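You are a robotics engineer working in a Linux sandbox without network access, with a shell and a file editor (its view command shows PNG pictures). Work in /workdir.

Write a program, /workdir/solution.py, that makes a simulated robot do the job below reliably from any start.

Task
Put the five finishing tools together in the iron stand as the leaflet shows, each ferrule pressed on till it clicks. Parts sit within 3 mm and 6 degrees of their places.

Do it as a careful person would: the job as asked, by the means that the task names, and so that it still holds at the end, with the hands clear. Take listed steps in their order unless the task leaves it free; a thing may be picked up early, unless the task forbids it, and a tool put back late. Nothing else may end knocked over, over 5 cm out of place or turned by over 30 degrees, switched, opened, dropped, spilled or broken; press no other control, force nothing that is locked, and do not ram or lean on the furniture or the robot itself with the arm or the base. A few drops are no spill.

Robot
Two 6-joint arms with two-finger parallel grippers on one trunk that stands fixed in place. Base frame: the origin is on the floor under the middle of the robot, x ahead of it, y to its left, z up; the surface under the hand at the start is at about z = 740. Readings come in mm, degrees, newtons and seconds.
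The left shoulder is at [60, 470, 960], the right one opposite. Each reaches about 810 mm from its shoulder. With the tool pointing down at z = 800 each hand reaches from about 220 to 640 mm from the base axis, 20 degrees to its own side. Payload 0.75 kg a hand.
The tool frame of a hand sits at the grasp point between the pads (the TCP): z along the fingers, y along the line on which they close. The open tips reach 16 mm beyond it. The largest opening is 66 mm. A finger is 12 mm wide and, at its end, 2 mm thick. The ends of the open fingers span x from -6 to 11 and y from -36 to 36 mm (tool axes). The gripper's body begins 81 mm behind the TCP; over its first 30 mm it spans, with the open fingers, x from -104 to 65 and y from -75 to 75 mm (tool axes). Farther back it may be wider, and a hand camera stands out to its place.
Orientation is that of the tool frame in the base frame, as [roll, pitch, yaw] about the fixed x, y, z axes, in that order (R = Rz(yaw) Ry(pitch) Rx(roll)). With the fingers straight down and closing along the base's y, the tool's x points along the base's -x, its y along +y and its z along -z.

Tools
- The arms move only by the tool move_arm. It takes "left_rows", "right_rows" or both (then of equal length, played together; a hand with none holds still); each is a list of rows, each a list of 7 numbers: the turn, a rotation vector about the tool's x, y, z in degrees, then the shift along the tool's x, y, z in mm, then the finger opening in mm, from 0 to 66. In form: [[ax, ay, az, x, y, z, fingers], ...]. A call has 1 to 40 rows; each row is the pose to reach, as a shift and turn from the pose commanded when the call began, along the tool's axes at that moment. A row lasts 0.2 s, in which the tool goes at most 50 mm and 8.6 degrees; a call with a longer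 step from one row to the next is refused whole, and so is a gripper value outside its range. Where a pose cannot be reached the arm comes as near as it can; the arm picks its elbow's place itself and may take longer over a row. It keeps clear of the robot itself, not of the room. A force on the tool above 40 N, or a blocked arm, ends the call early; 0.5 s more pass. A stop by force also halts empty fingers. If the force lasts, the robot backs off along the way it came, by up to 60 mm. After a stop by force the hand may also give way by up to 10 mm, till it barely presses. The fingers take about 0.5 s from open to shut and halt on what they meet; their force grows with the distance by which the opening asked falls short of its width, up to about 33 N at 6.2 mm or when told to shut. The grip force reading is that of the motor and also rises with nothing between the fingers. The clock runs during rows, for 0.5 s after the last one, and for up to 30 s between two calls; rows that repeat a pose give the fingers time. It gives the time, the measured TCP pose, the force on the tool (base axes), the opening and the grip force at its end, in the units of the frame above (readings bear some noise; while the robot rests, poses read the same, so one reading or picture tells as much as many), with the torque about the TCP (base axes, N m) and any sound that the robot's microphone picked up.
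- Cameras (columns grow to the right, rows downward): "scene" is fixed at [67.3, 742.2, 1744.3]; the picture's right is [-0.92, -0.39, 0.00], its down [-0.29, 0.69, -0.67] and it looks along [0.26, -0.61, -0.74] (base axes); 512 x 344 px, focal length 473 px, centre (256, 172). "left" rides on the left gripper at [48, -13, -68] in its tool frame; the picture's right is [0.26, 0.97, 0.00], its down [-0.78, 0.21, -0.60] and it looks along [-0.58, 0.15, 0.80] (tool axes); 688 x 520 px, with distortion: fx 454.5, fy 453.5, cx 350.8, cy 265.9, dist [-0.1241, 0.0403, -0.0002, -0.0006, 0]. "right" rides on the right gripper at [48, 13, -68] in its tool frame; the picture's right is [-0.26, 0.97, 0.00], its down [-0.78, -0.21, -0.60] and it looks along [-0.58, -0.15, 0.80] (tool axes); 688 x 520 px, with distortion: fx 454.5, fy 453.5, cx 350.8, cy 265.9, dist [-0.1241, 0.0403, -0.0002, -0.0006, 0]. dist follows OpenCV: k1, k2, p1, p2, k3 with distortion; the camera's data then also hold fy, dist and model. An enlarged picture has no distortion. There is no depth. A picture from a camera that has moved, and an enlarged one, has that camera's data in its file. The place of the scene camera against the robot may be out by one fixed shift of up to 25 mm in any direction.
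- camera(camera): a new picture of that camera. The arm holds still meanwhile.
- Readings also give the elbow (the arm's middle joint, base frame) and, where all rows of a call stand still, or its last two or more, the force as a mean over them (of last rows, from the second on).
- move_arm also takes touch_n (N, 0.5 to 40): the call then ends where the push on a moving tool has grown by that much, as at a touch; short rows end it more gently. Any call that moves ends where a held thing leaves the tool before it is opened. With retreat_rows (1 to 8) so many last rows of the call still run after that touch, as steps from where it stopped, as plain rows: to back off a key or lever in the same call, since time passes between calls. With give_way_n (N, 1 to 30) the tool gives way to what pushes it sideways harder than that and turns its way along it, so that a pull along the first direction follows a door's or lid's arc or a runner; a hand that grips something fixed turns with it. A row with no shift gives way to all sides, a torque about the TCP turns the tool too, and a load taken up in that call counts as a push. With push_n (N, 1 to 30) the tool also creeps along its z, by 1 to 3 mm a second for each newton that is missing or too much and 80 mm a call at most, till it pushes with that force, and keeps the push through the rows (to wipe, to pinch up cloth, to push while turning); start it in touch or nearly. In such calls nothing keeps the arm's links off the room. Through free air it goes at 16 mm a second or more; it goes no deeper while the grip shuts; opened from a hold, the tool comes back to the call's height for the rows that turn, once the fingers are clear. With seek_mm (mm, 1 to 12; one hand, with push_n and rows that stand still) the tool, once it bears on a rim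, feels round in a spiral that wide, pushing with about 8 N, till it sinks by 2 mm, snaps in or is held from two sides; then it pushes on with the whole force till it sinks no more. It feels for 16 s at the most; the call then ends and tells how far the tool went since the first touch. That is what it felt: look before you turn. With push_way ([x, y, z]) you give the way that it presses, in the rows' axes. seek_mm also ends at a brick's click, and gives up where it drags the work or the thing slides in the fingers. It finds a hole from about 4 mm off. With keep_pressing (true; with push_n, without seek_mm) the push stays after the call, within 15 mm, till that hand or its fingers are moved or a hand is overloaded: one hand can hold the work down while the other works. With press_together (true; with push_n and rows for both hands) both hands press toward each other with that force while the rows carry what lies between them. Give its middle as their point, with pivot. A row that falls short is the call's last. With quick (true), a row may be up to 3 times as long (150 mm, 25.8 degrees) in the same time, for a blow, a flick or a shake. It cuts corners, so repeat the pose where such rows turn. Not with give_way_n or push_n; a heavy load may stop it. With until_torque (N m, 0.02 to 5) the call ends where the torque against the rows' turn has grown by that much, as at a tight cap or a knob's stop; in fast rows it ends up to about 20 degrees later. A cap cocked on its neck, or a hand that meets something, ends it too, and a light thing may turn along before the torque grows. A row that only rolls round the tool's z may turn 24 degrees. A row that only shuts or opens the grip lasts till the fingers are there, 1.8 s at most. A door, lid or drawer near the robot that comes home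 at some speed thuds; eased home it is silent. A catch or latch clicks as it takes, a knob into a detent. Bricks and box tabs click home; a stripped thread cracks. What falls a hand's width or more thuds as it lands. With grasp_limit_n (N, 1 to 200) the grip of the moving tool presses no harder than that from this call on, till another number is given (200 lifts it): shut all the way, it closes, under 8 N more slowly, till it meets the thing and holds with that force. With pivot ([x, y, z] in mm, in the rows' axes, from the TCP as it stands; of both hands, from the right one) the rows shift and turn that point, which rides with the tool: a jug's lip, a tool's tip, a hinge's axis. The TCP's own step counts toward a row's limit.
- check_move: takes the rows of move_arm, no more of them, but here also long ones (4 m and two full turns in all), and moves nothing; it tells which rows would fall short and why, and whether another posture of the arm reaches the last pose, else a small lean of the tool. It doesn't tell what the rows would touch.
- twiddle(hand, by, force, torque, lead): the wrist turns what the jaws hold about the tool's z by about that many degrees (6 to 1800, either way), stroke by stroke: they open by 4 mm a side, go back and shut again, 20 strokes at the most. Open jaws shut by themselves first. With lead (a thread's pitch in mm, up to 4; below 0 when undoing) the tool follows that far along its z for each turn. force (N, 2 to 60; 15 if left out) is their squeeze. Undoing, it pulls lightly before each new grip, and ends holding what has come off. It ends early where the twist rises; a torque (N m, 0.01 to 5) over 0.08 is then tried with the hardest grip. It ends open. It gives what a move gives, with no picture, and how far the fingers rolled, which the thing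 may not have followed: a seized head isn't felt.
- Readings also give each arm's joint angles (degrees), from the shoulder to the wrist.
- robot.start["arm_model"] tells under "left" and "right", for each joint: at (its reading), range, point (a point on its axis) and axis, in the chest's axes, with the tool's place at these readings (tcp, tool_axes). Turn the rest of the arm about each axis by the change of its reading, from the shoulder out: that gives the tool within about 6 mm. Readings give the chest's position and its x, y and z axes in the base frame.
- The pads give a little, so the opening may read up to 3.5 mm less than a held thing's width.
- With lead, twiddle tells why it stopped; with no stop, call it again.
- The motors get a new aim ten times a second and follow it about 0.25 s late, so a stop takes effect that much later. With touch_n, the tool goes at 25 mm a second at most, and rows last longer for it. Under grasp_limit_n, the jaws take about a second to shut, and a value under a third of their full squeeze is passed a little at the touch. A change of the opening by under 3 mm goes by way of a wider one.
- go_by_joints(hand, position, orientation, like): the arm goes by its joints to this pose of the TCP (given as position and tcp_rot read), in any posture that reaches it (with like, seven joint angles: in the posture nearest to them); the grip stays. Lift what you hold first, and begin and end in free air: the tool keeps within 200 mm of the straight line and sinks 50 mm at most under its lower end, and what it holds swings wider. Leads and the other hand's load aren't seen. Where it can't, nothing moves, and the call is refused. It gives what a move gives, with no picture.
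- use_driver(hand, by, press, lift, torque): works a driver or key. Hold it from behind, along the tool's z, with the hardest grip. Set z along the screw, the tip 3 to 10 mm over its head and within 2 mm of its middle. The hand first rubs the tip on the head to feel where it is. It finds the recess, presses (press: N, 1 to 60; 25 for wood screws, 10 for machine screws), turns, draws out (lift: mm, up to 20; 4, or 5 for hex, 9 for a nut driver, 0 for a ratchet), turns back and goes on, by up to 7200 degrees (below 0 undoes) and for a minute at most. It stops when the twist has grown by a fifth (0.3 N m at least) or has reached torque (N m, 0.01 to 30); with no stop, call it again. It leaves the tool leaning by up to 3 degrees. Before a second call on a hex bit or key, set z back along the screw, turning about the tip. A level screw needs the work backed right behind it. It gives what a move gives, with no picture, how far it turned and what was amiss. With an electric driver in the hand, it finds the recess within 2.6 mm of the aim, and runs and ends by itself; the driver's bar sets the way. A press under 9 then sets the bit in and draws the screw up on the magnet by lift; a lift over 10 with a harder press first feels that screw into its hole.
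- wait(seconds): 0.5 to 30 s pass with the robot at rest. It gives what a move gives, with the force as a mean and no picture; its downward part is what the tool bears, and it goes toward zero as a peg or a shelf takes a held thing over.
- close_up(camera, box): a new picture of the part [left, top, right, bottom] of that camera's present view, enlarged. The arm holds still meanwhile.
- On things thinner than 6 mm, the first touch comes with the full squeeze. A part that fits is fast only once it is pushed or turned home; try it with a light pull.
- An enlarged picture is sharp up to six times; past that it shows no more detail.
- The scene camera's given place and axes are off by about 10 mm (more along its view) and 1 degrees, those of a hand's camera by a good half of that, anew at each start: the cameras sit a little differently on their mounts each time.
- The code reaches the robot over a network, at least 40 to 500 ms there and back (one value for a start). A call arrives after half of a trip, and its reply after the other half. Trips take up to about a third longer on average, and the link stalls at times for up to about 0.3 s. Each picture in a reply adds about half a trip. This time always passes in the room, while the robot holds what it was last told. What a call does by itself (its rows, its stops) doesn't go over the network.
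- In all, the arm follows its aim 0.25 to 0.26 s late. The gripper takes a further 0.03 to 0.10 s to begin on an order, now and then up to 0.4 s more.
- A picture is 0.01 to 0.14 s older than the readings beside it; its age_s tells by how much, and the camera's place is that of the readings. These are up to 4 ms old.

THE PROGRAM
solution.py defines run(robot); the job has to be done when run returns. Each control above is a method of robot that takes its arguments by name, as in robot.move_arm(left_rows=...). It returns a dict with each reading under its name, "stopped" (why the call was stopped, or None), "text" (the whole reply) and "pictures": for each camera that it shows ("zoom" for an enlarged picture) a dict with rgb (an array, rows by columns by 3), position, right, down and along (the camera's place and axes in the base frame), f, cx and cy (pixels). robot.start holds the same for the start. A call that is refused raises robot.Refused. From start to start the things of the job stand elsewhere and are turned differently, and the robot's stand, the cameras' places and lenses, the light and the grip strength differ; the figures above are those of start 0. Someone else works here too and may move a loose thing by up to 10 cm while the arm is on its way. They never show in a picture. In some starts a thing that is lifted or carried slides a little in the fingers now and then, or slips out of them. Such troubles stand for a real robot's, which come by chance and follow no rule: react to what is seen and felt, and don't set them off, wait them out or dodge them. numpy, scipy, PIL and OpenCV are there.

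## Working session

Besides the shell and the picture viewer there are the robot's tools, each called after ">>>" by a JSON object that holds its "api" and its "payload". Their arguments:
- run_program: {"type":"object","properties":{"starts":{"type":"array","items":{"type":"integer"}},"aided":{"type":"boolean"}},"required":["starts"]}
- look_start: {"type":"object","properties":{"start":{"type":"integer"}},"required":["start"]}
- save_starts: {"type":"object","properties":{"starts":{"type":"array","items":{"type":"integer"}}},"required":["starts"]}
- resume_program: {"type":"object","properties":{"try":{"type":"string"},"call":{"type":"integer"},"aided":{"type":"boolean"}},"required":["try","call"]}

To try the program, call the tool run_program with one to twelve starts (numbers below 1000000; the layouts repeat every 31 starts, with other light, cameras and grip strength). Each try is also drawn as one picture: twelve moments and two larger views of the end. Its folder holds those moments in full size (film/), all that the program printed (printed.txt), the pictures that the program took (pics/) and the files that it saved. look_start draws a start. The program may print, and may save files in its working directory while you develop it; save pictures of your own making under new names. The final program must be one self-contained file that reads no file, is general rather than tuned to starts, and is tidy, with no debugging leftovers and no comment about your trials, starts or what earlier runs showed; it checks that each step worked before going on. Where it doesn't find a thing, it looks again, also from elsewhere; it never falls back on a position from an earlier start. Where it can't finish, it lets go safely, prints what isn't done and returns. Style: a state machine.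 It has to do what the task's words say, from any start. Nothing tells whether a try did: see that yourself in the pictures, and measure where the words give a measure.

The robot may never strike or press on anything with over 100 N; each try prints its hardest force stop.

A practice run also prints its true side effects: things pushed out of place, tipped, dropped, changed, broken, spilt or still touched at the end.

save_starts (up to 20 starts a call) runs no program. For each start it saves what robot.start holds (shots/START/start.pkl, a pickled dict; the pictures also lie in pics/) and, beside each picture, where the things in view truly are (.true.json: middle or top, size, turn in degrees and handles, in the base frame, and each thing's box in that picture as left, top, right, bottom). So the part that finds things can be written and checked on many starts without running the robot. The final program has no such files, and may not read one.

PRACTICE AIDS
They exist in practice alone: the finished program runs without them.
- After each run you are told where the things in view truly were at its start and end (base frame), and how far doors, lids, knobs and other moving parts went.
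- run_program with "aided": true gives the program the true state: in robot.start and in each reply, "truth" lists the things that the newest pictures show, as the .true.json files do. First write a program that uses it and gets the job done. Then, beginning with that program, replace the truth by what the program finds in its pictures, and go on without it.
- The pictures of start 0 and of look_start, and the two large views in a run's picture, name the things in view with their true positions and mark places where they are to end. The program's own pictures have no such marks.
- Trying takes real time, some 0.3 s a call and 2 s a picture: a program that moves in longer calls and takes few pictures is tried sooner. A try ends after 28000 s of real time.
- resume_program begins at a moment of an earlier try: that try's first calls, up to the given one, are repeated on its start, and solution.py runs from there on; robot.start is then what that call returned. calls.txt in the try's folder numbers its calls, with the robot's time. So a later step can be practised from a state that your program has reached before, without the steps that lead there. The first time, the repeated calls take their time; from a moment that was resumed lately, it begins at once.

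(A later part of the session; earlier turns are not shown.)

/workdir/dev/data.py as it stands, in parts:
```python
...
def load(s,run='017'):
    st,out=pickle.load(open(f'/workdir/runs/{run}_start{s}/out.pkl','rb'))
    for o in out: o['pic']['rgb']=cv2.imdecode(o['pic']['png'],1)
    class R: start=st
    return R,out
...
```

```bash
cd /workdir; cat src/k_job.py
```

```text
# ---------------------------------------------------------------------------------------------------------------------
# The job, as a state machine: each state does its work and returns the next one
# ---------------------------------------------------------------------------------------------------------------------

# The leaflet's steps. A slot is a kind of part and the number of a socket.
STEPS = [[(HANDLE, k) for k in range(5)], [(FERRULE, k) for k in range(5)],
         *[[(HEADS[TOOLS[k][1]], k) for k in group] for group in ((0, 1, 2), (3, 4))]]
SLOTS = [slot for step in STEPS for slot in step]
SURVEY = [[(470, 70), (480, 230), (560, 130), (570, 320), (460, 410), (320, 380), (310, 220), (310, 60)],
          [(470, 40), (310, -30), (320, -210), (470, -210), (600, -230), (570, -60)]]
NO_FIT = np.full((2, 12, 2, len(HEADINGS)), np.inf)
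MOST_STATES, MOST_MISHAPS, MOST_SEARCHES, MOST_MENDS, MOST_REVIEWS = 700, 40, 3, 4, 6


def slot_name(kind, k):
    return f"the {TOOLS[k][0]} tool's {kind.name}"


def suits(part, slot):
    return part.kind is slot[0] and (part.kind is not HANDLE or part.colour == COLOURS[slot[1]])


class Job(Worker):
    def __init__(self, robot):
        super().__init__(robot)
        self.fitted = {}                            # the part in each slot that is filled
        self.mends = dict.fromkeys(SLOTS, 0)
        self.shots = []                             # the pictures that the chart is carved from
        self.reachable = set()                      # the parts that are known not to get out of reach
        self.part = self.pick = self.source = None  # the part at hand, its grasp and where it lay
        self.slot = self.turn = None                # where it is to go, and in which of the turns that look alike
        self.mishaps = self.searches = self.reviews = self.stand_doubts = 0

    def run(self):
        state = self.begin
        for _ in range(MOST_STATES):
            try:
                state = state()
            except (Mishap, self.robot.Refused):
                self.mishaps += 1
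                state = self.recover if self.mishaps <= MOST_MISHAPS else None
            if state is None:
                break
        self.finish()

    # What belongs where

    def planned_place(self, kind, k):
        height = HANDLE.seat + (kind.seat if kind is not HANDLE else 0)
        return self.world.stand.pose @ pose(None, (SOCKETS[k], 0, height))

    def bearers(self, kind, k):
        """The fitted parts under a slot, from the bottom up."""
        return [self.fitted[slot] for slot in SLOTS[:SLOTS.index((kind, k))] if slot[1] == k and slot in self.fitted]

    def place(self, kind, k):
        """Where a part belongs, given where the top of its bearer is."""
        T = self.planned_place(kind, k)
        for bearer in self.bearers(kind, k)[-1:]:
            T[:2, 3] = apply(bearer.pose, 2 * bearer.kind.shape.middle)[:2]
        return T

    def goal(self):
        return self.place(*self.slot) @ self.turn

    def loose(self):
        return [thing for thing in self.world.things if thing.loose]

    def candidates(self, slot):
        return sorted((part for part in self.loose() if suits(part, slot)), key=lambda part: not part.certain)

    def open_slots(self):
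        return [slot for slot in SLOTS if slot not in self.fitted]

    def missing(self):
        slots = self.open_slots()
        ferrules = sum(kind is FERRULE for kind, _ in slots)
        return [slot for slot in slots
                if sum(part.certain for part in self.candidates(slot)) < (ferrules if slot[0] is FERRULE else 1)]

    # Finding

    def begin(self):
        for hand in self.hands:
            hand.jump(PARKED)
        return self.survey

    def survey_view(self, thorough=False):
        shot = self.look(thorough)
        for head in [thing for thing in self.loose() if thing.kind.name in HEADS and thing.close_looks < 2 + thorough]:
            if head in self.world.things and shot.plainly_shows(head):
                self.study(head)
        return shot.shed()

    def survey(self):
        """Looks over the whole table with both hands, and charts it."""
        shots = []
        for hand, spots in zip(self.hands, SURVEY):
            self.use(hand)
            for spot in spots:
                q, cost = plan_view(hand, self.obstacles(), np.r_[spot, TABLE], 330, -UP)
                if np.isfinite(cost):
                    self.travel(q)
                    shots.append(self.survey_view())
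        self.shots, self.world.chart = shots, Chart(shots)
        return self.find_stand

    def find_stand(self):
        """Makes sure of the stand and of the end at which its label is."""
        world = self.world
        for attempt in range(12):
            if world.stand_known:
                world.anchor()
                return self.choose
            if world.stand:
                side = 1 if attempt % 2 else -1
                point = apply(world.stand.pose, [85 * side, 24 * side, 20])
                found = self.go_to_view(point, 260 + 10 * attempt, -UP - side * world.stand.pose[:3, 1])
            else:
                found = self.go_to_view(np.array([430 + 90 * (attempt % 2), 300 - 80 * (attempt // 2), TABLE]), 380)
            if found:
                self.look()
        return None

    def search_views(self):
        """Where to look for missing parts: at doubtful ones, round where one was last known to be, then all over."""
        kinds = [thing.kind for thing in self.world.things]
        for thing in self.loose():
            if not thing.certain or thing.kind.name in HEADS and kinds.count(thing.kind) > 1:
                yield thing.middle, 220, -UP
                yield thing.middle, 220, -UP - 0.7 * thing.pose[:3, 2] * [1, 1, 0] + [0.2, 0.2, 0]
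        if self.hint is not None:
            for step in ((0, 0), (0, 110), (-110, 0), (0, -110), (90, 0)):
                yield np.r_[self.hint[:2] + step, TABLE], 280, -UP
        slant = 0.35 * rz(2.1 * self.searches)[0]
        for spot in itertools.chain(*SURVEY):
            yield np.r_[spot, TABLE] - 90 * slant, 300, slant - UP

    def search(self):
        self.searches += 1
        shots = []
        for view in self.search_views():
            if self.missing() and self.go_to_view(*view):
                shots.append(self.survey_view(thorough=True))
        if not self.fitted:
            self.world.chart = Chart(self.shots + shots)
        if not self.missing():
            self.searches = 0
        return self.choose

    # Choosing

    def best_pick(self, part, fits=NO_FIT, obstacles=None, least=0.5, count=3000):
        obstacles = obstacles or self.obstacles(part)
        if part.kind is FERRULE and part.pose[2, 2] < 0.5:      # either end of a lying one may become its top
            twin = part.pose @ pose(rx(np.pi), 2 * FERRULE.shape.middle)
            costs = [Pick(self.hands, obstacles, FERRULE, T, fits, 30, least, count).cost for T in (part.pose, twin)]
            part.local = twin if costs[1] < costs[0] else part.local
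        return Pick(self.hands, obstacles, part.kind, part.pose, fits, 8 + 4 * part.relays, least, count + self.mishaps)

    def fitting_costs(self, slot, obstacles):
        return [fitting_costs(hand, obstacles, slot[0], self.place(*slot)) for hand in self.hands]

    def take(self, part, pick, slot=None):
        self.part, self.pick, self.slot = part, pick, slot
        return self.pick_up

    def choose(self):
        """Chooses the next part of the leaflet's present step, and the grasp for it."""
        world, slots = self.world, self.open_slots()
        if not slots:
            return self.review
        if not world.stand_known:
            return self.find_stand
        step = next([slot for slot in step if slot in slots] for step in STEPS if set(step) & set(slots))
        ready = [slot for slot in step if self.candidates(slot)]
        if self.missing() and (not self.searches or not ready and self.searches < MOST_SEARCHES):
            return self.search
        if not ready:
            return None
        state = self.fetch_early() if step[0][0] is HANDLE else None
        if state:
            return state
        options = []
        for slot in ready[:1] if step[0][0] is FERRULE else ready:
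            fits = self.fitting_costs(slot, self.obstacles())
            for part in self.candidates(slot):
                pick = self.best_pick(part, fits)
                options.append((pick.cost + 1.5 * (pick.hand is not self.hand), part, pick, slot))
                if options[-1][0] < 6:
                    return self.take(part, pick, slot)
        cost, part, pick, slot = min(options, key=lambda option: option[0])
        return self.take(part, pick, slot) if cost < 16 else self.work_free(part, slot)

    def fetch_early(self):
        """Takes up a part that will be out of reach once the tools stand in the way."""
        tools = [Thing(kind, self.planned_place(kind, k)) for kind, k in STEPS[0] + STEPS[2]]
        for part in self.loose():
            if part.kind is not HANDLE and part.certain and part not in self.reachable:
                stays = [thing for thing in self.world.things if thing.kind is not HANDLE and thing is not part]
                later = Obstacles(stays + tools[:5 if part.kind is FERRULE else 8], self.world.chart)
                if part.relays < 2 and self.best_pick(part, obstacles=later).cost > 15 + 4 * part.relays:
                    state = self.work_free(part, None)
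                    if state:
                        return state
                self.reachable.add(part)
        return None

    def work_free(self, part, slot):
        """Takes up a part that is hard to get at, or first a neighbour that is in the way."""
        pick = self.best_pick(part, count=10000)
        if pick.cost > 18:
            for other in sorted(self.loose(), key=lambda other: norm(other.middle - part.middle))[1:4]:
                without = self.best_pick(part, obstacles=self.obstacles(part, other), count=6000)
                if other.relays < 3 and without.cost < pick.cost - 4 and self.best_pick(other).hand:
                    return self.take(other, self.best_pick(other))
        for least in (-2, -5):
            if not pick.hand:
                pick = self.best_pick(part, least=least, count=15000)
        return self.take(part, pick, slot) if pick.hand else None

    # Handling

    def pick_up(self):
        self.turn = None
        self.grip(self.part, self.pick)
        self.source = self.part.pose
        self.rise(8, 35)
        return self.weigh_up

    def weigh_up(self):
        """Sees how the part lies in the hand, and whether it can be fitted so."""
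        part = self.part
        if part.kind.name in HEADS:
            self.study(part)
        else:
            self.look()
        return self.fit if self.choose_turn() < 7 + 5 * part.relays else self.relay

    def choose_turn(self):
        """Chooses in which of its like turns the held part is best fitted, and tells the cost of that."""
        part = self.part
        if not self.slot or not suits(part, self.slot):
            return np.inf
        turns = alike(part.kind, np.eye(4))
        tools = self.place(*self.slot) @ turns @ inv(part.local)
        costs = gripping_cost(self.hand, self.obstacles(), tools, part.kind.width, 0.0)
        self.turn = turns[costs.argmin()]
        return costs.min()

    def relay(self):
        """Sets the part down where it can be taken up better, unless it can be fitted as well straight away."""
        part, now = self.part, self.obstacles()
        things = [thing for thing in self.world.things if not thing.holder]
        later = Obstacles(things + [Thing(HANDLE, self.planned_place(*slot)) for slot in STEPS[0]], self.world.chart)
        slot = next(slot for slot in self.open_slots() + SLOTS if suits(part, slot))
        cost, rest = plan_relay(self.hands, self.hand, now, later, part.kind, inv(part.local),
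                                self.fitting_costs(slot, now))
        if self.choose_turn() < cost + 3:
            return self.fit
        part.relays, self.turn = part.relays + 1, None
        self.set_down(self.source if rest is None else rest)
        self.look()
        return self.choose

    def fit(self):
        """Carries the part over its place and enters it."""
        part = self.part
        self.travel(self.hand.joints(shifted(self.goal(), (part.kind.depth + 20) * UP) @ inv(part.local)))
        if not (self.look().fits.get(self.world.stand) or self.fitted or self.stand_doubts > 1):
            return self.doubt_stand
        self.enter(self.goal)
        return self.seat

    def doubt_stand(self):
        """Puts the part back, and looks whether the empty stand is still where it was."""
        stand = self.world.stand
        self.stand_doubts, self.turn = self.stand_doubts + 1, None
        self.set_down(self.source)
        if self.go_to_view(stand.middle, 330) and not self.look().fits.get(stand):
            self.world.forget(stand)
        return self.choose

    def depth(self):
        """How deep the held part is in its place, or over it; minus infinity where it is elsewhere."""
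        off = None if self.turn is None else (self.part.pose - self.goal())[:3, 3]
        return self.part.kind.depth - off[2] if off is not None and norm(off[:2]) < 6 else -np.inf

    def seat(self):
        self.push_home(self.goal)
        if self.depth() < self.part.kind.safe_depth and not self.part.clicked:
            raise Mishap("the part sticks")
        return self.release

    def release(self):
        """Leaves the part in its place. All but a ferrule sink home by their own weight."""
        part, goal, left = self.part, self.goal(), self.part.kind.depth - self.depth()
        T = pose(turn_onto(part.pose[:3, 2], goal[:3, 2]) @ part.pose[:3, :3], goal[:3, 3])
        proud = part.kind is FERRULE and not part.clicked
        self.fitted[self.slot], self.turn = part, None
        self.let_go(shifted(T, proud * np.clip(left, 0, 10) * UP), 6 if proud or left > 2.5 else 1.5, fitted=True)
        return self.check

    # Checking

    def fault(self, slot):
        """What is amiss with a fitted part, if anything."""
        part = self.fitted[slot]
        off = inv(self.planned_place(*slot)) @ part.pose
        if norm(off[:2, 3]) > 5 or off[2, 2] < 0.98 or off[2, 3] > part.kind.depth - 1:
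            return "out"
        if not part.clicked if part.kind is FERRULE else off[2, 3] > 3:
            return "high"
        if part.kind.fold and abs(wrap(heading(off[:2, 0]), 2 * np.pi / part.kind.fold)) > 3 * DEG:
            return "turned"
        return None

    def check(self):
        """Looks whether the part sits as it should."""
        slot = self.slot
        part = self.fitted[slot]
        seen = self.look().fits.get(part)
        if part.kind is not HANDLE:
            seen = self.look_closely(part.middle, 40).fits.get(part) or seen
        for side in (-0.6, 0.6, 0):
            if not seen and self.go_to_view(part.middle, 200, side * self.world.stand.pose[:3, 1] - UP):
                seen = self.look().fits.get(part) or self.look_closely(part.middle, 45).fits.get(part)
        fault = self.fault(slot) if seen else "out"
        if fault == "out":
            self.hint = part.middle
            self.world.forget(self.fitted.pop(slot))
        elif fault and self.mends[slot] < MOST_MENDS:
            return self.mend
        return self.choose

    def mend(self):
        """Takes a fitted part again where it sits, to push it home or to turn it right."""
        slot = self.slot
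        part = self.part = self.fitted[slot]
        self.mends[slot] += 1
        places = alike(part.kind, self.place(*slot))
        goal = places[np.trace(inv(part.pose) @ places, axis1=1, axis2=2).argmax()]
        obstacles, grasps = self.obstacles(part, *self.bearers(*slot)), part.kind.grasps.reshape(-1, 4, 4)
        costs = np.array([sum(gripping_cost(hand, obstacles, T @ grasps, part.kind.width, 0.0) for T in (part.pose, goal))
                          for hand in self.hands])
        if not np.isfinite(costs.min()):
            return self.choose
        which, best = np.unravel_index(costs.argmin(), costs.shape)
        self.grip(part, SimpleNamespace(hand=self.hands[which], grasp=grasps[best], askew=0))
        del self.fitted[slot]
        self.turn = inv(self.place(*slot)) @ goal
        self.look_closely(part.middle, 36)
        lifted = shifted(self.goal(), UP * max(part.kind.depth - self.depth(), 1.5))
        if part.kind.fold:
            self.steer(lifted @ inv(part.local), part.local[:3, 3], np.diag(1 / tolerance(1.2, 1.5, 2, 1)), 6)
        return self.seat

    def review(self):
        """Looks over all five tools once more."""
        self.reviews += 1
        for slot in SLOTS[-5:]:
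            head = self.fitted[slot]
            if self.go_to_view(head.middle, 200):
                self.look()
                self.look_closely(head.middle, 40)
            if (head.misses > 1 or self.fault(slot)) and self.mends[slot] < MOST_MENDS and self.reviews < MOST_REVIEWS:
                self.slot = slot
                return self.check
        return None

    # When things go wrong

    def recover(self):
        """Gets clear after a mishap and takes stock."""
        hand, part, world = self.hand, self.hand.load, self.world
        if part and self.depth() > (-25 if hand.slipped else part.kind.safe_depth):
            return self.release
        if hand.slipped:
            self.hint, hand.load = part.middle, None
            world.forget(part)
        elif part:
            part.troubles += 1
            self.rise(8, 35)
            self.slot = self.slot if part.troubles % 2 else None
            return self.weigh_up
        if hand.opening == 0:
            self.verify(hand.set_fingers(30))
        self.back_off()
        self.look()
        for thing in self.loose():
            if thing.misses > 1:
                world.forget(thing)
        return self.check if self.slot in self.fitted else self.choose if self.shots else self.survey

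    def finish(self):
        """Lets go of whatever is held, takes the hands clear and tells what is not done."""
        for _ in range(3):
            try:
                if self.hand.load and self.depth() > self.part.kind.safe_depth:
                    self.release()
                elif self.hand.load and not self.hand.slipped:
                    self.set_down(self.source)
                self.hand.load = None
                self.travel(PARKED)
                break
            except (Mishap, self.robot.Refused):
                continue
        undone = [slot_name(*slot) for slot in SLOTS if slot not in self.fitted or self.fault(slot)]
        if undone:
            print("Not done:", ", ".join(undone))


def run(robot):
    Job(robot).run()
```

```bash
cd /workdir; cat dev/devlog.py dev/lib.py dev/snap.py dev/top.py dev/replay.py dev/mock.py dev/mocks.sh build.py; ls runs | tail -20; df -h /workdir | tail -1
```

```text
# ---- development logger ----
import pickle as _pk, time as _tm, traceback as _tb, os as _os, resource as _rs
cv2.setNumThreads(1)
np.set_printoptions(precision=1,suppress=True,linewidth=200,floatmode='fixed')
_LOG=[None]; _N=[0,0,0.0]; _U=np.array([1,1,1,DEG,DEG,DEG]); _T0=[0]; _F=[None]; _CAP=float(open("/workdir/tmp/CAP").read())*60; _CALLS=3200
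class _Out(BaseException): pass
def _log(*a):
    if _LOG[0] is None: _LOG[0]=open('log.txt','w')
    print(f'[{_N[0]} t{_N[2]:.0f} c{_tm.process_time():.0f}]',*a,file=_LOG[0],flush=True)
class _P(_pk.Pickler):
    def persistent_id(s,o):
        if isinstance(o,Kind) and o.name!='fingers': return ('kind',o.name)
        if isinstance(o,type) and o.__module__==__name__: return ('class',o.__name__)
        if isinstance(o,Chart): return ('chart',0)
        if isinstance(o,Picture): return ('lens',0)
        if isinstance(o,_Spy): return ('robot',0)
class _Spy:
    def __init__(s,r): s.r=r; s.start=r.start; s.Refused=r.Refused; _T0[0]=_now()
    def __getattr__(s,n):
        def f(**k):
            _N[0]+=1
            if _N[0]>_CALLS or _now()-_T0[0]>_CAP or _os.path.exists('/workdir/tmp/STOP'): raise _Out()
            try: r=getattr(s.r,n)(**k)
            except s.Refused as e: _log('REFUSED',n,str(e)[:200]); raise
            _N[2]=r.get('time',_N[2]); _F[0]=r
            if r.get('stopped'): _log('STOPPED',str(r['stopped'])[:150])
            if 'heard' in r['text']: _log('HEARD',r['text'][r['text'].index('heard'):].split('\n')[0][:80])
            return r
        return f
def _wrap(cls,name,before=None,after=None):
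    old=getattr(cls,name)
    def new(s,*a,**k):
        if before: before(s,*a,**k)
        try: r=old(s,*a,**k)
        except Mishap as e:
            if not hasattr(e,'told'): e.told=1; _log('MISHAP',name,e)
            raise
        if after: after(s,r,*a,**k)
        return r
    new.__name__=name; setattr(cls,name,new)
def _snap(w,hand,data):
    _N[1]+=1; _os.makedirs('snap',exist_ok=True); w._before={t:t.pose for t in w.things}
    d={k:v for k,v in data.items() if k!='rgb'}; d['png']=cv2.imencode('.png',np.ascontiguousarray(data['rgb']))[1]
    with open(f'snap/{_N[1]}.pkl','wb') as f: _P(f).dump((w,hand,d))
    if getattr(w,'_chart',None)!=id(w.chart):
        w._chart=id(w.chart); np.savez_compressed('chart.npz',clutter=w.chart.clutter,wall=w.chart.wall.astype(np.float16))
def _short(t): return (t.colour or t.kind.name)[:4]+('*' if t.holder else '^' if t.fitted else '')
def _dig(w,sh,hand,data):
    _log(f' pic{_N[1]}','wide' if sh.picture.dist.any() else 'zoom',hand.side[0],' '.join(f'{_short(t)}:'+(f'{f.agreement:.2f}/{norm((t.pose-w._before[t])[:3,3]):.1f}' if f else 'x%d'%t.misses) for t,f in sh.fits.items() if f or t.misses or t.holder))
    del w._before
_wrap(World,'digest',_snap,_dig)
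_wrap(World,'forget',lambda w,t:_log('  forget',t.name,t.middle))
_wrap(Belief,'add',lambda b,t,c:isinstance(t,Thing) and _log('  new',t.name,t.middle,f'tilt {np.arccos(np.clip(t.pose[2,2],-1,1))/DEG:.0f}'))
_wrap(World,'identify',None,lambda w,r,sh,h:_log('  ident',h.name,h.middle,h.close_looks,'|',' '.join(f'{v:.1f}' for v in h.likeness.values())))
def _part(j): return j.part.name+str(j.part.middle) if j.part else ''
for _n in 'begin survey find_stand search choose weigh_up relay fit doubt_stand seat release check mend review recover finish'.split():
    _wrap(Job,_n,lambda j,_n=_n:_log(_n.upper(),j.slot and slot_name(*j.slot) if _n in('fit','mend') else [slot_name(*s) for s in j.missing()] if _n=='search' else f'depth {j.depth():.1f}' if _n in('seat','release') else ''))
def _g(g): return f'lean {np.arccos(-g[2,2])/DEG:.0f}{"f" if g[2,0]>0 else ""} cant {np.arcsin(g[2,1])/DEG:.0f}'
_wrap(Job,'pick_up',lambda j:_log('PICK',_part(j),j.pick.hand.side,f'cost {j.pick.cost:.1f}',_g(j.pick.grasp),'slot' if j.slot else 'FETCH'))
_wrap(Job,'choose_turn',None,lambda j,r:_log(f'  turn cost {r:.1f}',_g(inv(j.hand.load.local)),'pinch at',apply(inv(j.hand.load.local),PINCH)))
def _off(j,s):
    o=inv(j.planned_place(*s))@j.fitted[s].pose; f=s[0].fold
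    return f'{o[:3,3]} tilt {np.arccos(min(o[2,2],1))/DEG:.1f}'+(f' yaw {wrap(heading(o[:2,0]),2*np.pi/f)/DEG:.1f}' if f else '')
_wrap(Job,'fault',None,lambda j,r,s:_log('  fault',slot_name(*s),r,_off(j,s)))
_wrap(Worker,'steer',lambda j,*a:setattr(j,'_n',_N[0]),lambda j,r,T,p,w,n:n>4 and _log('  steer',f'{excess(w@j.miss(T,p)):.1f}',_N[0]-j._n,j.miss(T,p)/_U))
_wrap(Worker,'press',None,lambda j,r,T,s,t:_log(f'  press {s:.1f} went {r:.1f}',j.miss(T,j.hand.load.local[:3,3])/_U,'F',np.array(_F[0][j.hand.side+'_ft_force'])))
_wrap(Worker,'travel',None,lambda j,r,q,*a:abs(j.hand.q-q).max()>2*DEG and _log('  travel miss',(j.hand.q-q)/DEG,q/DEG))
_wrap(Worker,'grip',None,lambda j,r,*a:_log('  width',j.hand.width))
_wrap(Worker,'set_down',lambda j,T:_log('  set down',T[:3,3]))
_J=[None]; _NU=[None]
def _nudge(h,r,change,free=True):
    j=_J[0]
    if not free and h.load and j.turn is not None and change[1] and not change[[0,2,3,4,5]].any() and sys._getframe(2).f_code.co_name=='enter':
        _log('  dip' if change[1]>0 else '  lift',(j.part.pose-j.goal())[:3,3]-j.part.kind.depth*UP)
    if _NU[0] is None: _NU[0]=open('nudges.txt','w')
    print(_N[0],h.side[0],int(free),*np.round(np.r_[h._q0,change,h.q-h._q0,h.trim]/DEG,3),file=_NU[0],flush=True)
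import sys
_wrap(Arm,'nudge',lambda h,*a:setattr(h,'_q0',h.q),_nudge)
def run(robot):
    try: _J[0]=Job(_Spy(robot)); _J[0].run()
    except _Out: _log('CAPPED')
    except Exception: _log('CRASH',_tb.format_exc())
    _log('END',f'real {(_now()-_T0[0])/60:.0f} min, rss {_rs.getrusage(0).ru_maxrss/1000:.0f} MB')
import glob,pickle,sys
for _f in sorted(glob.glob('/workdir/src/*.py')):
    exec(compile(open(_f).read(),_f,'exec'))
np.set_printoptions(precision=2,suppress=True,linewidth=200,sign=' ',floatmode='fixed')
DOWN=spin(1,np.pi)
def toolpose(side,p,tilt,az=0,roll=0):
    d=np.array(p)-SHOULDERS[side]
    return spin(2,heading(d)+az*DEG,p)@spin(1,np.pi-tilt*DEG)@spin(2,roll*DEG)
import sys,os,pickle,glob
sys.path.insert(0,'/workdir/dev')
from lib import *
from mont import mont
import lib
KINDS={'stand':STAND,'handle':HANDLE,'ferrule':FERRULE,**HEADS}
class U(pickle.Unpickler):
    def persistent_load(s,p):
        if p[0]=='kind': return KINDS[p[1]]
        if p[0]=='class': return getattr(lib,p[1])
        if p[0]=='chart':
            c=Chart()
            if s.chart:
                z=np.load(s.dir+'/chart.npz'); c.clutter=z['clutter']; c.wall=z['wall'].astype(np.float32)
            return c
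        return None
_blank=Chart()
def load(run,n,chart=False):
    d=(glob.glob(f'/workdir/runs/{run}')+glob.glob(f'/workdir/tmp/{run}'))[0]
    u=U(open(f'{d}/snap/{n}.pkl','rb')); u.dir=d; u.chart=chart
    w,h,data=u.load(); data['rgb']=cv2.imdecode(data['png'],1)
    return w,h,data
def draw(shot,things,scale=1,gam=.7):
    im=cv2.resize((255*(shot.picture.rgb/255.)**gam).astype(np.uint8),None,fx=scale,fy=scale,interpolation=cv2.INTER_CUBIC)
    shot.settle()
    for t in things:
        X,u,n=shot.outline(t.kind.shape,t.pose,shot.screens(t,t.pose))
        for a in u: cv2.circle(im,tuple(int(v) for v in np.round(((a+.5)*scale-.5)*8)),8,(0,255,255) if not t.holder else (255,0,255),-1,cv2.LINE_AA,3)
    return im
def view(run,n,scale=1):
    w,h,d=load(run,n); sh=w.digest(h,d)
    return draw(sh,w.things+[sh.fingers],scale)
if __name__=='__main__':
    ns=sys.argv[2:]
    mont([view(sys.argv[1],n) for n in ns],min(2,len(ns)) if len(ns)<5 else 3,688 if len(ns)<5 else 560,ns)
import sys; sys.path.insert(0,'/workdir/dev')
from snap import *
def top(w,box=(330,720,-300,120),k=2,extra=()):
    x0,x1,y0,y1=box; im=np.full((*MAP_SIZE,3),(150,190,150),np.uint8)
    c=w.chart.clutter; im[c>0]=np.c_[200-c[c>0]*1.5,150-c[c>0],60+0*c[c>0]].clip(0,255); im[w.chart.wall<=0]=(250,250,250)
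    im=cv2.resize(im,None,fx=k,fy=k,interpolation=cv2.INTER_NEAREST)
    pcs=[(apply(t.pose,p),t) for t in w.things for p in t.kind.shape.pieces]+[(p,None) for p in extra]
    for p,t in sorted(pcs,key=lambda a:a[0][:,2].max()):
        col=(255,0,255) if t is None else {'stand':(50,50,50),'handle':(200,40,40),'ferrule':(130,130,200)}.get(t.kind.name,(230,200,0))
        h=cv2.convexHull(np.round((p[:,:2]-MAP_CORNER)[:,::-1]*k).astype(np.int32))
        cv2.fillConvexPoly(im,h,col) if t else cv2.polylines(im,[h],True,col)
    im=im[int((x0-MAP_CORNER[0])*k):int((x1-MAP_CORNER[0])*k),int((y0-MAP_CORNER[1])*k):int((y1-MAP_CORNER[1])*k)]
    return np.ascontiguousarray(im[::-1,::-1])
def last(run): return max(int(f[:-4]) for f in os.listdir(glob.glob(f'/workdir/runs/{run}')[0]+'/snap'))
if __name__=='__main__':
    R=sys.argv[1:]; mont([top(load(r,last(r),True)[0],(230,780,-330,403)) for r in R],min(3,len(R)),600,R)
import sys,re,time; sys.path.insert(0,'/workdir/dev')
from snap import *
def job(run,n=None):
    if n is None:
        for l in open(f'/workdir/runs/{run}/log.txt'):
            m=re.search(r' pic(\d+)',l)
            if m: n=int(m[1])
            if ' PICK' in l: break
    w,h,d=load(run,n,True); w.digest(h,d)
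    j=Job.__new__(Job); j.world=w; j.hands=w.hands; j.hand=h; j.hint=None; j.fitted={}; j.mends=dict.fromkeys(SLOTS,0); j.shots=[]; j.reachable=set()
    j.part=j.pick=j.source=j.slot=j.turn=None; j.mishaps=j.searches=j.reviews=j.stand_doubts=0
    for t in w.things:
        if t.fitted:
            k=int(np.argmin([abs(apply(inv(w.stand.pose),t.pose[:3,3])[0]-x) for x in SOCKETS])); j.fitted[(t.kind,k)]=t
    return j
def gd(g): return f'lean {np.arccos(-g[2,2])/DEG:.0f}{"f" if g[2,0]>0 else ""} cant {np.arcsin(g[2,1])/DEG:.0f}'
# crude stand-in for the simulator: ideal arms with noise, flat shaded pictures, toy contacts. For finding logic faults only.
import sys,os,pickle,runpy,numpy as np,cv2
G=runpy.run_path('/workdir/solution.py'); globals().update({k:v for k,v in G.items() if not k.startswith('_') and k!='run'})
L=pickle.load(open('/workdir/dev/layouts.pkl','rb'))
RGB=dict(red=(150,35,20),yellow=(170,125,10),green=(40,95,35),blue=(25,60,100),white=(175,160,135))
class Mock:
    class Refused(Exception): pass
    def __init__(s,k,drops=(),moves=(),slides=()):
        s.start=pickle.load(open(f'/workdir/shots/{k}/start.pkl','rb')); s.rng=np.random.default_rng(k); s.t=0; s.held=None; s.n=0; s.drops,s.moves,s.slides=set(drops),set(moves),set(slides); s.picks=0; s.since=0
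        s.arms={d:Arm(s,d) for d in SHOULDERS}; s.mount={d:inv(links(a.base,a.q)[-1])@Picture(s.start['pictures'][d]).given for d,a in s.arms.items()}; s.things=[]; s.heard=''
        for o in L[k%31]:
            n=o['name']; c=np.array(o['centre']); y=o['yaw']*DEG
            if 'stand' in n: s.things.append(Thing(STAND,pose(rz(y),[*c[:2],TABLE])))
            elif 'handle' in n: s.things.append(Thing(HANDLE,pose(None,[*c[:2],TABLE]),n.split()[0]))
            elif n=='ferrule': s.things.append(Thing(FERRULE,pose(None,[*c[:2],TABLE])))
            elif 'head' in n:
                kd=HEADS[n.split()[0]]; s.things.append(Thing(kd,spin(2,y-np.pi/2,(*c[:2],0))@kd.rests[0]))
        while sum(t.kind is FERRULE for t in s.things)<5: s.things.append(Thing(FERRULE,pose(None,[260,300+30*len(s.things)%90,TABLE])))
        s.wall=max(615,max(t.middle[0] for t in s.things if -130<t.middle[1]<220)+35)
    def tool(s,d): return links(s.arms[d].base,s.arms[d].q)[-1]
    def reply(s,stopped=None):
        s.t+=1; r=dict(time=s.t,stopped=stopped,text=s.heard); s.heard=''
        for d,a in s.arms.items():
            T=s.tool(d); r.update({f'{d}_position':T[:3,3],f'{d}_tcp_rot':Rotation.from_matrix(T[:3,:3]).as_euler('xyz',degrees=True),f'{d}_grip_width':a.width,f'{d}_ft_force':np.zeros(3),f'{d}_joint angles':np.insert(a.q*a.signs/DEG,2,0)})
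        return r
    def mouths(s,t):
        if t.kind is HANDLE: return [s.things[0].pose@pose(None,(x,0,34)) for x in SOCKETS]
        return [u.pose@pose(None,(0,0,90)) for u in s.things if u.kind is HANDLE]
    def drive(s,d,aim,noise):
        a=s.arms[d]; c=joints_for(a.base,aim)
        if not np.isfinite(c).all(): print('UNREACHABLE'); return
        c=c+sag(c)+noise*np.array([.09,.18,.3,.1,.22,.2])*DEG*s.rng.normal(size=6); old=a.q; a.q=np.clip(a.q,c-PLAY,c+PLAY)
        if s.held and s.held[0]==d:
            t=s.held[1]; T=s.tool(d)@s.held[2]; floor=TABLE-(t.kind.shape.corners@T[2,:3]).min(); fix=np.zeros(3)
            for M in s.mouths(t):
                off=(T-M)[:3,3]; was=(t.local-M)[2,3]
                if norm(off[:2])<12 and off[2]<0:
                    if was<-.05 or norm(off[:2])<{HANDLE:2.,FERRULE:.7}.get(t.kind,1.2):
                        floor=M[2,3]-t.kind.depth; fix[:2]=-off[:2]*.7
                        if t.kind is FERRULE and T[2,3]<floor-1 and not t.clicked: t.clicked=True; s.heard='heard: snap'
                    else: floor=M[2,3]
            fix[2]=max(floor-T[2,3],0)
            if fix.any(): a.q=joints_for(a.base,shifted(s.tool(d),fix))
            t.local=s.tool(d)@s.held[2]
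    def settle(s,t,fall=False):
        T=t.local
        for M in s.mouths(t):
            if norm((T-M)[:2,3])<2.5 and T[2,3]<M[2,3]:
                R=turn_onto(T[:3,2],UP)@T[:3,:3]; t.local=pose(rz(s.rng.normal()*2.5*DEG)@R,[*M[:2,3],T[2,3] if t.kind is FERRULE and not t.clicked else M[2,3]-t.kind.depth]); return
        if fall: t.local=spin(2,s.rng.uniform(0,6.3),(*s.free(t.middle[:2]),0))@t.kind.rests[1 if t.kind in(HANDLE,FERRULE) else 0]; return
        opts=[spin(2,heading(T[:3,2]) if abs(r[2,2])<.9 else 0,(*t.middle[:2],0))@r for r in t.kind.rests]; t.local=min(opts,key=lambda o:abs(o[2,2]-T[2,2]))
    def free(s,p):
        for i in range(999):
            c=p+s.rng.normal(size=2)*(30+i/4)
            if 260<c[0]<s.things[0].pose[0,3]-40 and all(u.kind.shape.distance(apply(inv(u.pose),np.r_[c,748]))>55 for u in s.things): break
        return c
    def go_by_joints(s,hand,position,orientation,like):
        a=s.arms[hand]; a.aim=pose(Rotation.from_euler('xyz',orientation,degrees=True).as_matrix(),position); s.drive(hand,a.aim,1); return s.reply()
    def move_arm(s,**k):
        (key,rows),=k.items(); d=key[:-5]; a=s.arms[d]; A=a.aim; assert len(rows)<=40
        for i,r in enumerate(rows):
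            new=A@pose(rot(np.array(r[:3])*DEG),r[3:6]); g=gap(a.aim,new); assert norm(g[:3])<50 and norm(g[3:])<8.6*DEG and 0<=r[6]<=66
            if norm(g)>1e-3: s.drive(d,new,1)
            a.aim=new; T=s.tool(d)
            if s.held and s.held[0]==d:
                s.since+=1
                if r[6]>0: t=s.held[1]; s.held=None; s.settle(t); a.width=r[6]
                elif s.since==25 and s.picks in s.drops: t=s.held[1]; s.held=None; s.settle(t,True); a.width=0; return s.reply('left the tool')
                elif s.since==28 and s.picks in s.slides: s.held[2]=pose(ry(.12),PINCH+[1,0,1.5])@pose(None,-PINCH)@s.held[2]
            else:
                a.width=r[6]
                for t in s.things[1:]:
                    p=apply(inv(t.pose)@T,PINCH)
                    if r[6]==0 and norm(p[:2])<6 and abs(p[2]-t.kind.grip)<8:
                        t.local=squared(t.kind,T,t.pose); s.held=[d,t,inv(T)@t.pose]; a.width=t.kind.width-1.5; s.picks+=1; s.since=0; break
                    if s.picks in s.moves and r[6]<66 and norm(apply(T,[0,0,65])-t.middle)<25 and t.pose[2,3]<748 and norm(t.middle[:2]-s.things[0].middle[:2])>0: s.moves.remove(s.picks); t.local=shifted(t.local,np.r_[s.free(t.middle[:2])-t.middle[:2],0])
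            B=gripper_balls(a.width); Pn=apply(T,B[:,:3])
            for t in s.things:
                if not(s.held and s.held[1] is t) and norm(t.middle-T[:3,3])<250:
                    m=(t.kind.shape.distance(apply(inv(t.pose),Pn))-B[:,3]*.7).min()
                    if m<-2.5 and norm(Pn-t.middle).min()<t.kind.shape.radius+25: print('  touch',t.name,round(m,1),'call',s.t)
        return s.reply()
    def camera(s,camera,box=None):
        D=dict(s.start['pictures'][camera]); C=s.tool(camera)@s.mount[camera]; D.update(position=C[:3,3],right=C[:3,0],down=C[:3,1],along=C[:3,2])
        if box:
            z=688/(box[2]-box[0]); m=Picture(D).rays(np.array([box[0]+box[2],box[1]+box[3]])/2); D.pop('dist'); D.pop('fy'); D['f']*=z; D['cx'],D['cy']=np.array([344,260])-m[:2]/m[2]*D['f']
        P=Picture(D); im=np.zeros((520,688,3),np.uint8); im[:]=(145,156,124); faces=[]; I=inv(C)
        def face(X,col,order=0):
            Y=apply(I,X)
            if (Y[:,2]>.45*norm(Y)).all(): faces.append((norm(Y.mean(0))+order,P.project(Y),col))
        for y in range(-200,230,25):
            for z in range(0,250,25): face(np.array([[s.wall+.25*(z+b),y+a,TABLE+z+b] for a,b in((0,0),(26,0),(26,26),(0,26))]),(215,200,178),500)
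        def skin(T,rings,col,cap=None,order=0):
            R=apply(T,np.array(rings).reshape(-1,3)).reshape(len(rings),-1,3); A=np.roll(R,-1,1)
            for i in range(len(R)-1):
                N=unit(np.cross(A[i+1]-R[i],R[i+1]-A[i]))
                for j in np.flatnonzero(((C[:3,3]-R[i])*N).sum(1)>0): face(np.array([R[i,j],A[i,j],A[i+1,j],R[i+1,j]]),tuple(np.array(col)*(.72+.22*N[j,2]+.08*N[j,0])),order)
        def tube(T,prof,col,order=0): skin(T,[level(circle(r,24),z) for r,z in prof],col,order=order)
        for t in s.things:
            T=t.pose
            if t.kind is STAND:
                O=np.concatenate([np.linspace(a,b,8,endpoint=False) for a,b in zip(rectangle(250,48),np.roll(rectangle(250,48),-1,0))]); skin(T,[level(O,2.8),level(O,33.5),level(O*[.9,0],33.5)],(85,75,68),order=300)
                for x in SOCKETS: face(apply(T,level(circle(12.4)+[x,0],32.8)),(20,18,15),150)
                if apply(inv(T),C[:3,3])[1]<-24: face(apply(T,[[-119,-24,10],[-79,-24,10],[-79,-24,28],[-119,-24,28]]),(170,160,140),150)
            elif t.kind is HANDLE:
                lo=max(0,774-T[2,3]) if s.things[0].kind.shape.distance(apply(inv(s.things[0].pose),T[:3,3]))<0 else 0
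                tube(T,[(0,lo)]+[(11.8,z) for z in np.linspace(lo,52,7)]+[(11.3,60),(10.25,67),(9.9,71),(9.9,76.6),(7.5,76.6)],RGB[t.colour],5); tube(T,[(7.5,76.6),(7.5,90),(3.37,90)],(235,178,118),1.5); tube(T,[(3.37,90),(0,90)],(70,40,20),1.5)
            elif t.kind is FERRULE: tube(T,[(7.73,0),(9.84,0),(9.84,7),(9.84,13.5)],(150,145,125)); tube(T,[(9.84,13.5),(7.73,13.5)],(235,228,200)); tube(T,[(7.73,13.5),(7.73,7),(7.73,0)],(90,88,75),2)
            else:
                gold=(205,150,40); top=max([20 if norm((T-M)[:2,3])<2 and T[2,3]<M[2,3]-19 else 0 for M in s.mouths(t)])
                tube(T,([] if top else [(0,.25),(1.1,.25),(2.7,1.8),(2.95,3),(2.95,11),(2.95,20)])+[(6.5,20),(6.5,29),(6.5,38)],gold); fl=t.kind.shape.pieces[2]; skin(T,[*fl.reshape(3,-1,3),fl[-len(fl)//3:]*[0,0,1]],(170,120,25),order=2)
                for pc in t.kind.shape.pieces[3:]:
                    r=pc.reshape(2,-1,3); r=r if t.name not in('star','cross') else r[:,::-1]; skin(T,[r[0],r[1]],(150,105,20),order=-3)
                    if apply(inv(T),C[:3,3])[2]>51: face(apply(T,r[1][:-1] if t.name in('ring','bar','triangle') else r[1]),(235,180,60),-12)
                if t.name=='ring' and apply(inv(T),C[:3,3])[2]>51: face(apply(T,level(circle(7),51)),(140,100,20),-13)
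        for sd in(1,-1):
            a,b=[r+[0,sd*s.arms[camera].width/2,0] for r in finger_rings(sd)]; skin(s.tool(camera),[*np.linspace(a,b,9),b.mean(0)+0*b],(40,32,20))
        big=cv2.resize(im,None,fx=2,fy=2)
        for _,u,col in sorted(faces,key=lambda f:-f[0]):
            if abs(u).max()<2e4: cv2.fillPoly(big,[np.round(((u+.5)*2-.5)*16).astype(np.int32)],tuple(map(float,col)),cv2.LINE_8,4)
        D['rgb']=cv2.resize(big,(688,520),interpolation=cv2.INTER_AREA); return dict(s.reply(),pictures={'zoom' if box else camera:D})
    def close_up(s,camera,box):
        assert 0<=box[0]<box[2]<=688 and 0<=box[1]<box[3]<=520,box; return s.camera(camera,box)
if __name__=='__main__':
    k=int(sys.argv[1]); d=f'/workdir/tmp/mock{k}'; os.system(f'rm -rf {d}'); os.makedirs(d); os.chdir(d)
    M=Mock(k,*[eval(a) for a in sys.argv[2:]]); G['run'](M); S=inv(M.things[0].pose)
    print(k,'calls',M.t,' '.join(f'{t.name.split()[0]}{np.round((S@t.pose)[:3,3]).astype(int).tolist()}' for t in M.things[1:]))
#!/bin/bash
# usage: mocks.sh L1 L2 ... (two at a time)
cd /workdir; export OMP_NUM_THREADS=1
printf "%s\n" "$@" | xargs -P2 -I{} sh -c 'timeout 900 python dev/mock.py {} > tmp/m{}.txt 2>&1'
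for k in "$@"; do echo "== $k: $(grep -c touch tmp/m$k.txt) touches; $(grep -v touch tmp/m$k.txt | cut -c1-400)"; grep -h "MISHAP\|CRASH\|END \|Error\|RELAY\|SEARCH\|CAPPED" tmp/mock$k/log.txt | grep -v MEND | cut -c1-110 | head -14; done
# python build.py [dev]: concatenates src/*.py into solution.py; dev adds the logger
import glob,sys
text='\n\n'.join(open(f).read() for f in sorted(glob.glob('/workdir/src/*.py')))
if 'dev' in sys.argv: text+='\n\n'+open('/workdir/dev/devlog.py').read()
open('/workdir/solution.py','w').write(text)
021_start35
021_start38
021_start42
021_start48
021_start49
021_start50
021_start54
021_start58
022_start0
023_start32
024_start32
024_start33
024_start35
024_start38
024_start42
024_start48
024_start49
024_start50
024_start54
024_start58
/dev/vda        252G  5.2G   76G   7% /
```

```bash
cd /workdir; export OMP_NUM_THREADS=1; python - <<'E'
import pickle,numpy as np
L=pickle.load(open('dev/layouts.pkl','rb'))
print(type(L),len(L))
for o in L[1]: print(o)
for k in range(31):
    s=[o for o in L[k] if 'stand' in o['name']][0]
    print(k,'stand',np.round(s['centre'][:2]),round(s['yaw']),'|',' '.join(f"{o['name'][:3]}({o['centre'][0]:.0f},{o['centre'][1]:.0f},{o['centre'][2]-740:.0f})" for o in L[k] if 'head' in o['name'] or 'block' in o['name']))
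E
python dev/top.py 024_start32 024_start33 024_start48 024_start49 024_start50 024_start58
```

```text
<class 'dict'> 31
{'name': 'iron tool stand', 'centre': [511.0, 54.0, 757.0], 'size': [250.0, 48.0, 34.0], 'yaw': 91.0, 'tilt': 0, 'foot_top_z': [740.0, 774.0], 'box': [443, 190, 547, 255]}
{'name': 'red handle', 'centre': [453.0, 27.0, 785.0], 'size': [24.0, 24.0, 90.0], 'yaw': 44.0, 'tilt': 0, 'foot_top_z': [740.0, 830.0]}
{'name': 'star head', 'centre': [410.0, -40.0, 749.0], 'size': [27.0, 26.0, 51.0], 'yaw': -110.0, 'tilt': 79, 'foot_top_z': [731.0, 767.0], 'box': [460, 92, 497, 150]}
{'name': 'yellow handle', 'centre': [479.0, 271.0, 785.0], 'size': [24.0, 24.0, 90.0], 'yaw': -82.0, 'tilt': 0, 'foot_top_z': [740.0, 830.0]}
{'name': 'ring head', 'centre': [575.0, -49.0, 748.0], 'size': [25.0, 25.0, 51.0], 'yaw': 138.0, 'tilt': 78, 'foot_top_z': [728.0, 768.0], 'box': [452, 254, 492, 287]}
{'name': 'green handle', 'centre': [444.0, 128.0, 785.0], 'size': [24.0, 24.0, 90.0], 'yaw': 112.0, 'tilt': 0, 'foot_top_z': [740.0, 830.0]}
{'name': 'bar head', 'centre': [573.0, -135.0, 762.0], 'size': [32.0, 13.0, 51.0], 'yaw': 45.0, 'tilt': 36, 'foot_top_z': [731.0, 792.0], 'box': [371, 270, 402, 298]}
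{'name': 'blue handle', 'centre': [581.0, 272.0, 785.0], 'size': [24.0, 24.0, 90.0], 'yaw': 86.0, 'tilt': 0, 'foot_top_z': [740.0, 830.0]}
{'name': 'cross head', 'centre': [338.0, 108.0, 748.0], 'size': [26.0, 26.0, 51.0], 'yaw': 30.0, 'tilt': 77, 'foot_top_z': [730.0, 767.0], 'box': [619, -5, 692, 56]}
{'name': 'white handle', 'centre': [358.0, 30.0, 785.0], 'size': [24.0, 24.0, 90.0], 'yaw': 171.0, 'tilt': 0, 'foot_top_z': [740.0, 830.0], 'box': [539, 39, 602, 103]}
{'name': 'triangle head', 'centre': [563.0, -212.0, 750.0], 'size': [26.0, 23.0, 51.0], 'yaw': 93.0, 'tilt': 87, 'foot_top_z': [737.0, 763.0], 'box': [316, 251, 340, 294]}
{'name': 'ferrule', 'centre': [313.0, -19.0, 747.0], 'size': [20.0, 19.0, 14.0], 'yaw': -166.0, 'tilt': 0, 'foot_top_z': [740.0, 753.0], 'box': [480, -9, 510, 23]}
{'name': 'ferrule', 'centre': [395.0, -92.0, 747.0], 'size': [20.0, 19.0, 14.0], 'yaw': 161.0, 'tilt': 0, 'foot_top_z': [740.0, 753.0], 'box': [402, 104, 425, 131]}
{'name': 'ferrule', 'centre': [631.0, -238.0, 747.0], 'size': [20.0, 19.0, 14.0], 'yaw': 18.0, 'tilt': 0, 'foot_top_z': [740.0, 753.0], 'box': [309, 303, 325, 321]}
{'name': 'ferrule', 'centre': [574.0, 113.0, 747.0], 'size': [20.0, 19.0, 14.0], 'yaw': -169.0, 'tilt': 0, 'foot_top_z': [740.0, 753.0]}
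{'name': 'ferrule', 'centre': [360.0, -229.0, 747.0], 'size': [20.0, 19.0, 14.0], 'yaw': 90.0, 'tilt': 0, 'foot_top_z': [740.0, 753.0], 'box': [244, 90, 269, 118]}
0 stand [510.  30.] -90 | sta(327,-52,9) rin(419,197,8) bar(287,-138,6) cro(377,131,8) tri(342,-215,10)
1 stand [511.  54.] 91 | sta(410,-40,9) rin(575,-49,8) bar(573,-135,22) cro(338,108,8) tri(563,-212,10)
2 stand [514.  38.] -91 | sta(606,-228,9) rin(257,-13,8) bar(569,-128,6) cro(376,-31,8) tri(509,-227,10)
3 stand [475. 122.] 92 | sta(423,-137,9) rin(271,-39,8) bar(527,-142,6) cro(382,157,8) tri(321,-53,10)
4 stand [512. 122.] -88 | sta(405,101,9) rin(535,-26,8) bar(409,-153,6) cro(405,167,8) tri(333,-118,10)
5 stand [492.  26.] 96 | sta(323,-197,9) rin(353,-259,8) bar(379,-21,6) cro(410,-97,8) tri(555,-111,10)
6 stand [560. 180.] -90 | sta(617,-65,9) rin(478,-86,8) bar(372,-88,6) cro(587,26,8) tri(413,303,10)
7 stand [510.  30.] -90 | sta(437,-13,9) rin(281,75,8) bar(293,-132,10) cro(353,-56,8) tri(519,-242,10)
8 stand [487.  -7.] -92 | sta(313,-191,9) rin(570,-19,8) bar(593,-229,6) cro(272,-29,8) tri(414,-72,10)
9 stand [510.  30.] -90 | sta(433,-50,9) rin(527,-266,8) bar(414,31,6) cro(576,-23,8) tri(372,-61,10)
10 stand [560.  80.] -90 | sta(471,-45,9) rin(416,-40,8) bar(634,98,6) cro(503,-191,8) tri(600,-163,10)
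11 stand [513. 241.] 175 | sta(561,-186,9) rin(544,-134,8) bar(395,-48,6) cro(421,-161,8) tri(506,34,10)
12 stand [507.  40.] -90 | sta(375,79,9) rin(351,-12,8) bar(516,-134,6) cro(442,-204,8) tri(482,-239,10)
13 stand [560.  80.] -90 | sta(439,142,9) rin(486,-40,8) bar(338,-157,6) cro(328,21,8) tri(410,-178,10)
14 stand [553.  86.] -87 | sta(402,169,9) rin(687,-175,8) bar(390,-90,6) cro(464,-66,8) tri(442,4,10)
15 stand [504.  73.] -92 | sta(583,48,9) rin(516,-191,8) bar(302,93,6) cro(430,32,8) tri(659,-168,10)
16 stand [495.   0.] -84 | sta(384,-18,9) rin(484,-269,8) bar(514,-225,6) cro(330,-10,8) tri(352,-115,10)
17 stand [611.  62.] 82 | sta(490,-51,9) rin(470,-199,8) bar(323,-98,6) cro(377,5,8) tri(523,51,10)
18 stand [510.  30.] -90 | sta(579,-252,9) rin(370,142,8) bar(666,-214,6) cro(326,-80,8) tri(561,-48,10)
19 stand [526.  75.] -76 | sta(341,74,9) rin(434,-28,8) bar(630,143,6) cro(524,-168,8) tri(617,-24,10)
20 stand [553.  56.] 87 | sta(557,-217,9) rin(575,-168,8) bar(479,-207,6) cro(364,54,8) tri(691,-180,10)
21 stand [507.  -3.] -93 | sta(574,154,9) rin(316,-133,8) bar(580,-282,6) cro(436,-111,8) tri(446,-238,10)
22 stand [493.  17.] -88 | sta(578,-225,9) rin(572,110,8) bar(443,-250,6) cro(663,-259,8) tri(327,-110,10)
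23 stand [341. -84.] 173 | sta(412,131,9) rin(546,34,8) bar(518,-47,6) cro(554,-264,8) tri(355,-237,10)
24 stand [510.  41.] -88 | sta(310,-43,9) rin(399,-54,8) bar(573,-276,6) cro(376,-245,8) tri(343,73,10)
25 stand [602.  44.] -88 | sta(344,-113,9) rin(516,-36,8) bar(639,-203,6) cro(432,-60,8) tri(477,-206,10)
26 stand [481.  72.] -84 | sta(489,-236,9) rin(656,-213,8) bar(342,164,6) cro(362,1,8) tri(578,163,10)
27 stand [538.  82.] -91 | sta(462,-216,9) rin(398,-76,8) bar(643,-191,6) cro(630,147,8) tri(392,-155,10)
28 stand [523.  47.] -92 | sta(365,-150,9) rin(375,-61,8) bar(422,115,6) cro(595,65,8) tri(348,-91,10)
29 stand [584.  99.] -89 | sta(467,33,9) rin(488,-41,8) bar(587,-65,6) cro(573,-230,8) tri(392,70,10)
30 stand [491.  78.] -93 | sta(510,-223,9) rin(467,-74,8) bar(406,177,6) cro(284,49,8) tri(376,62,10)
```

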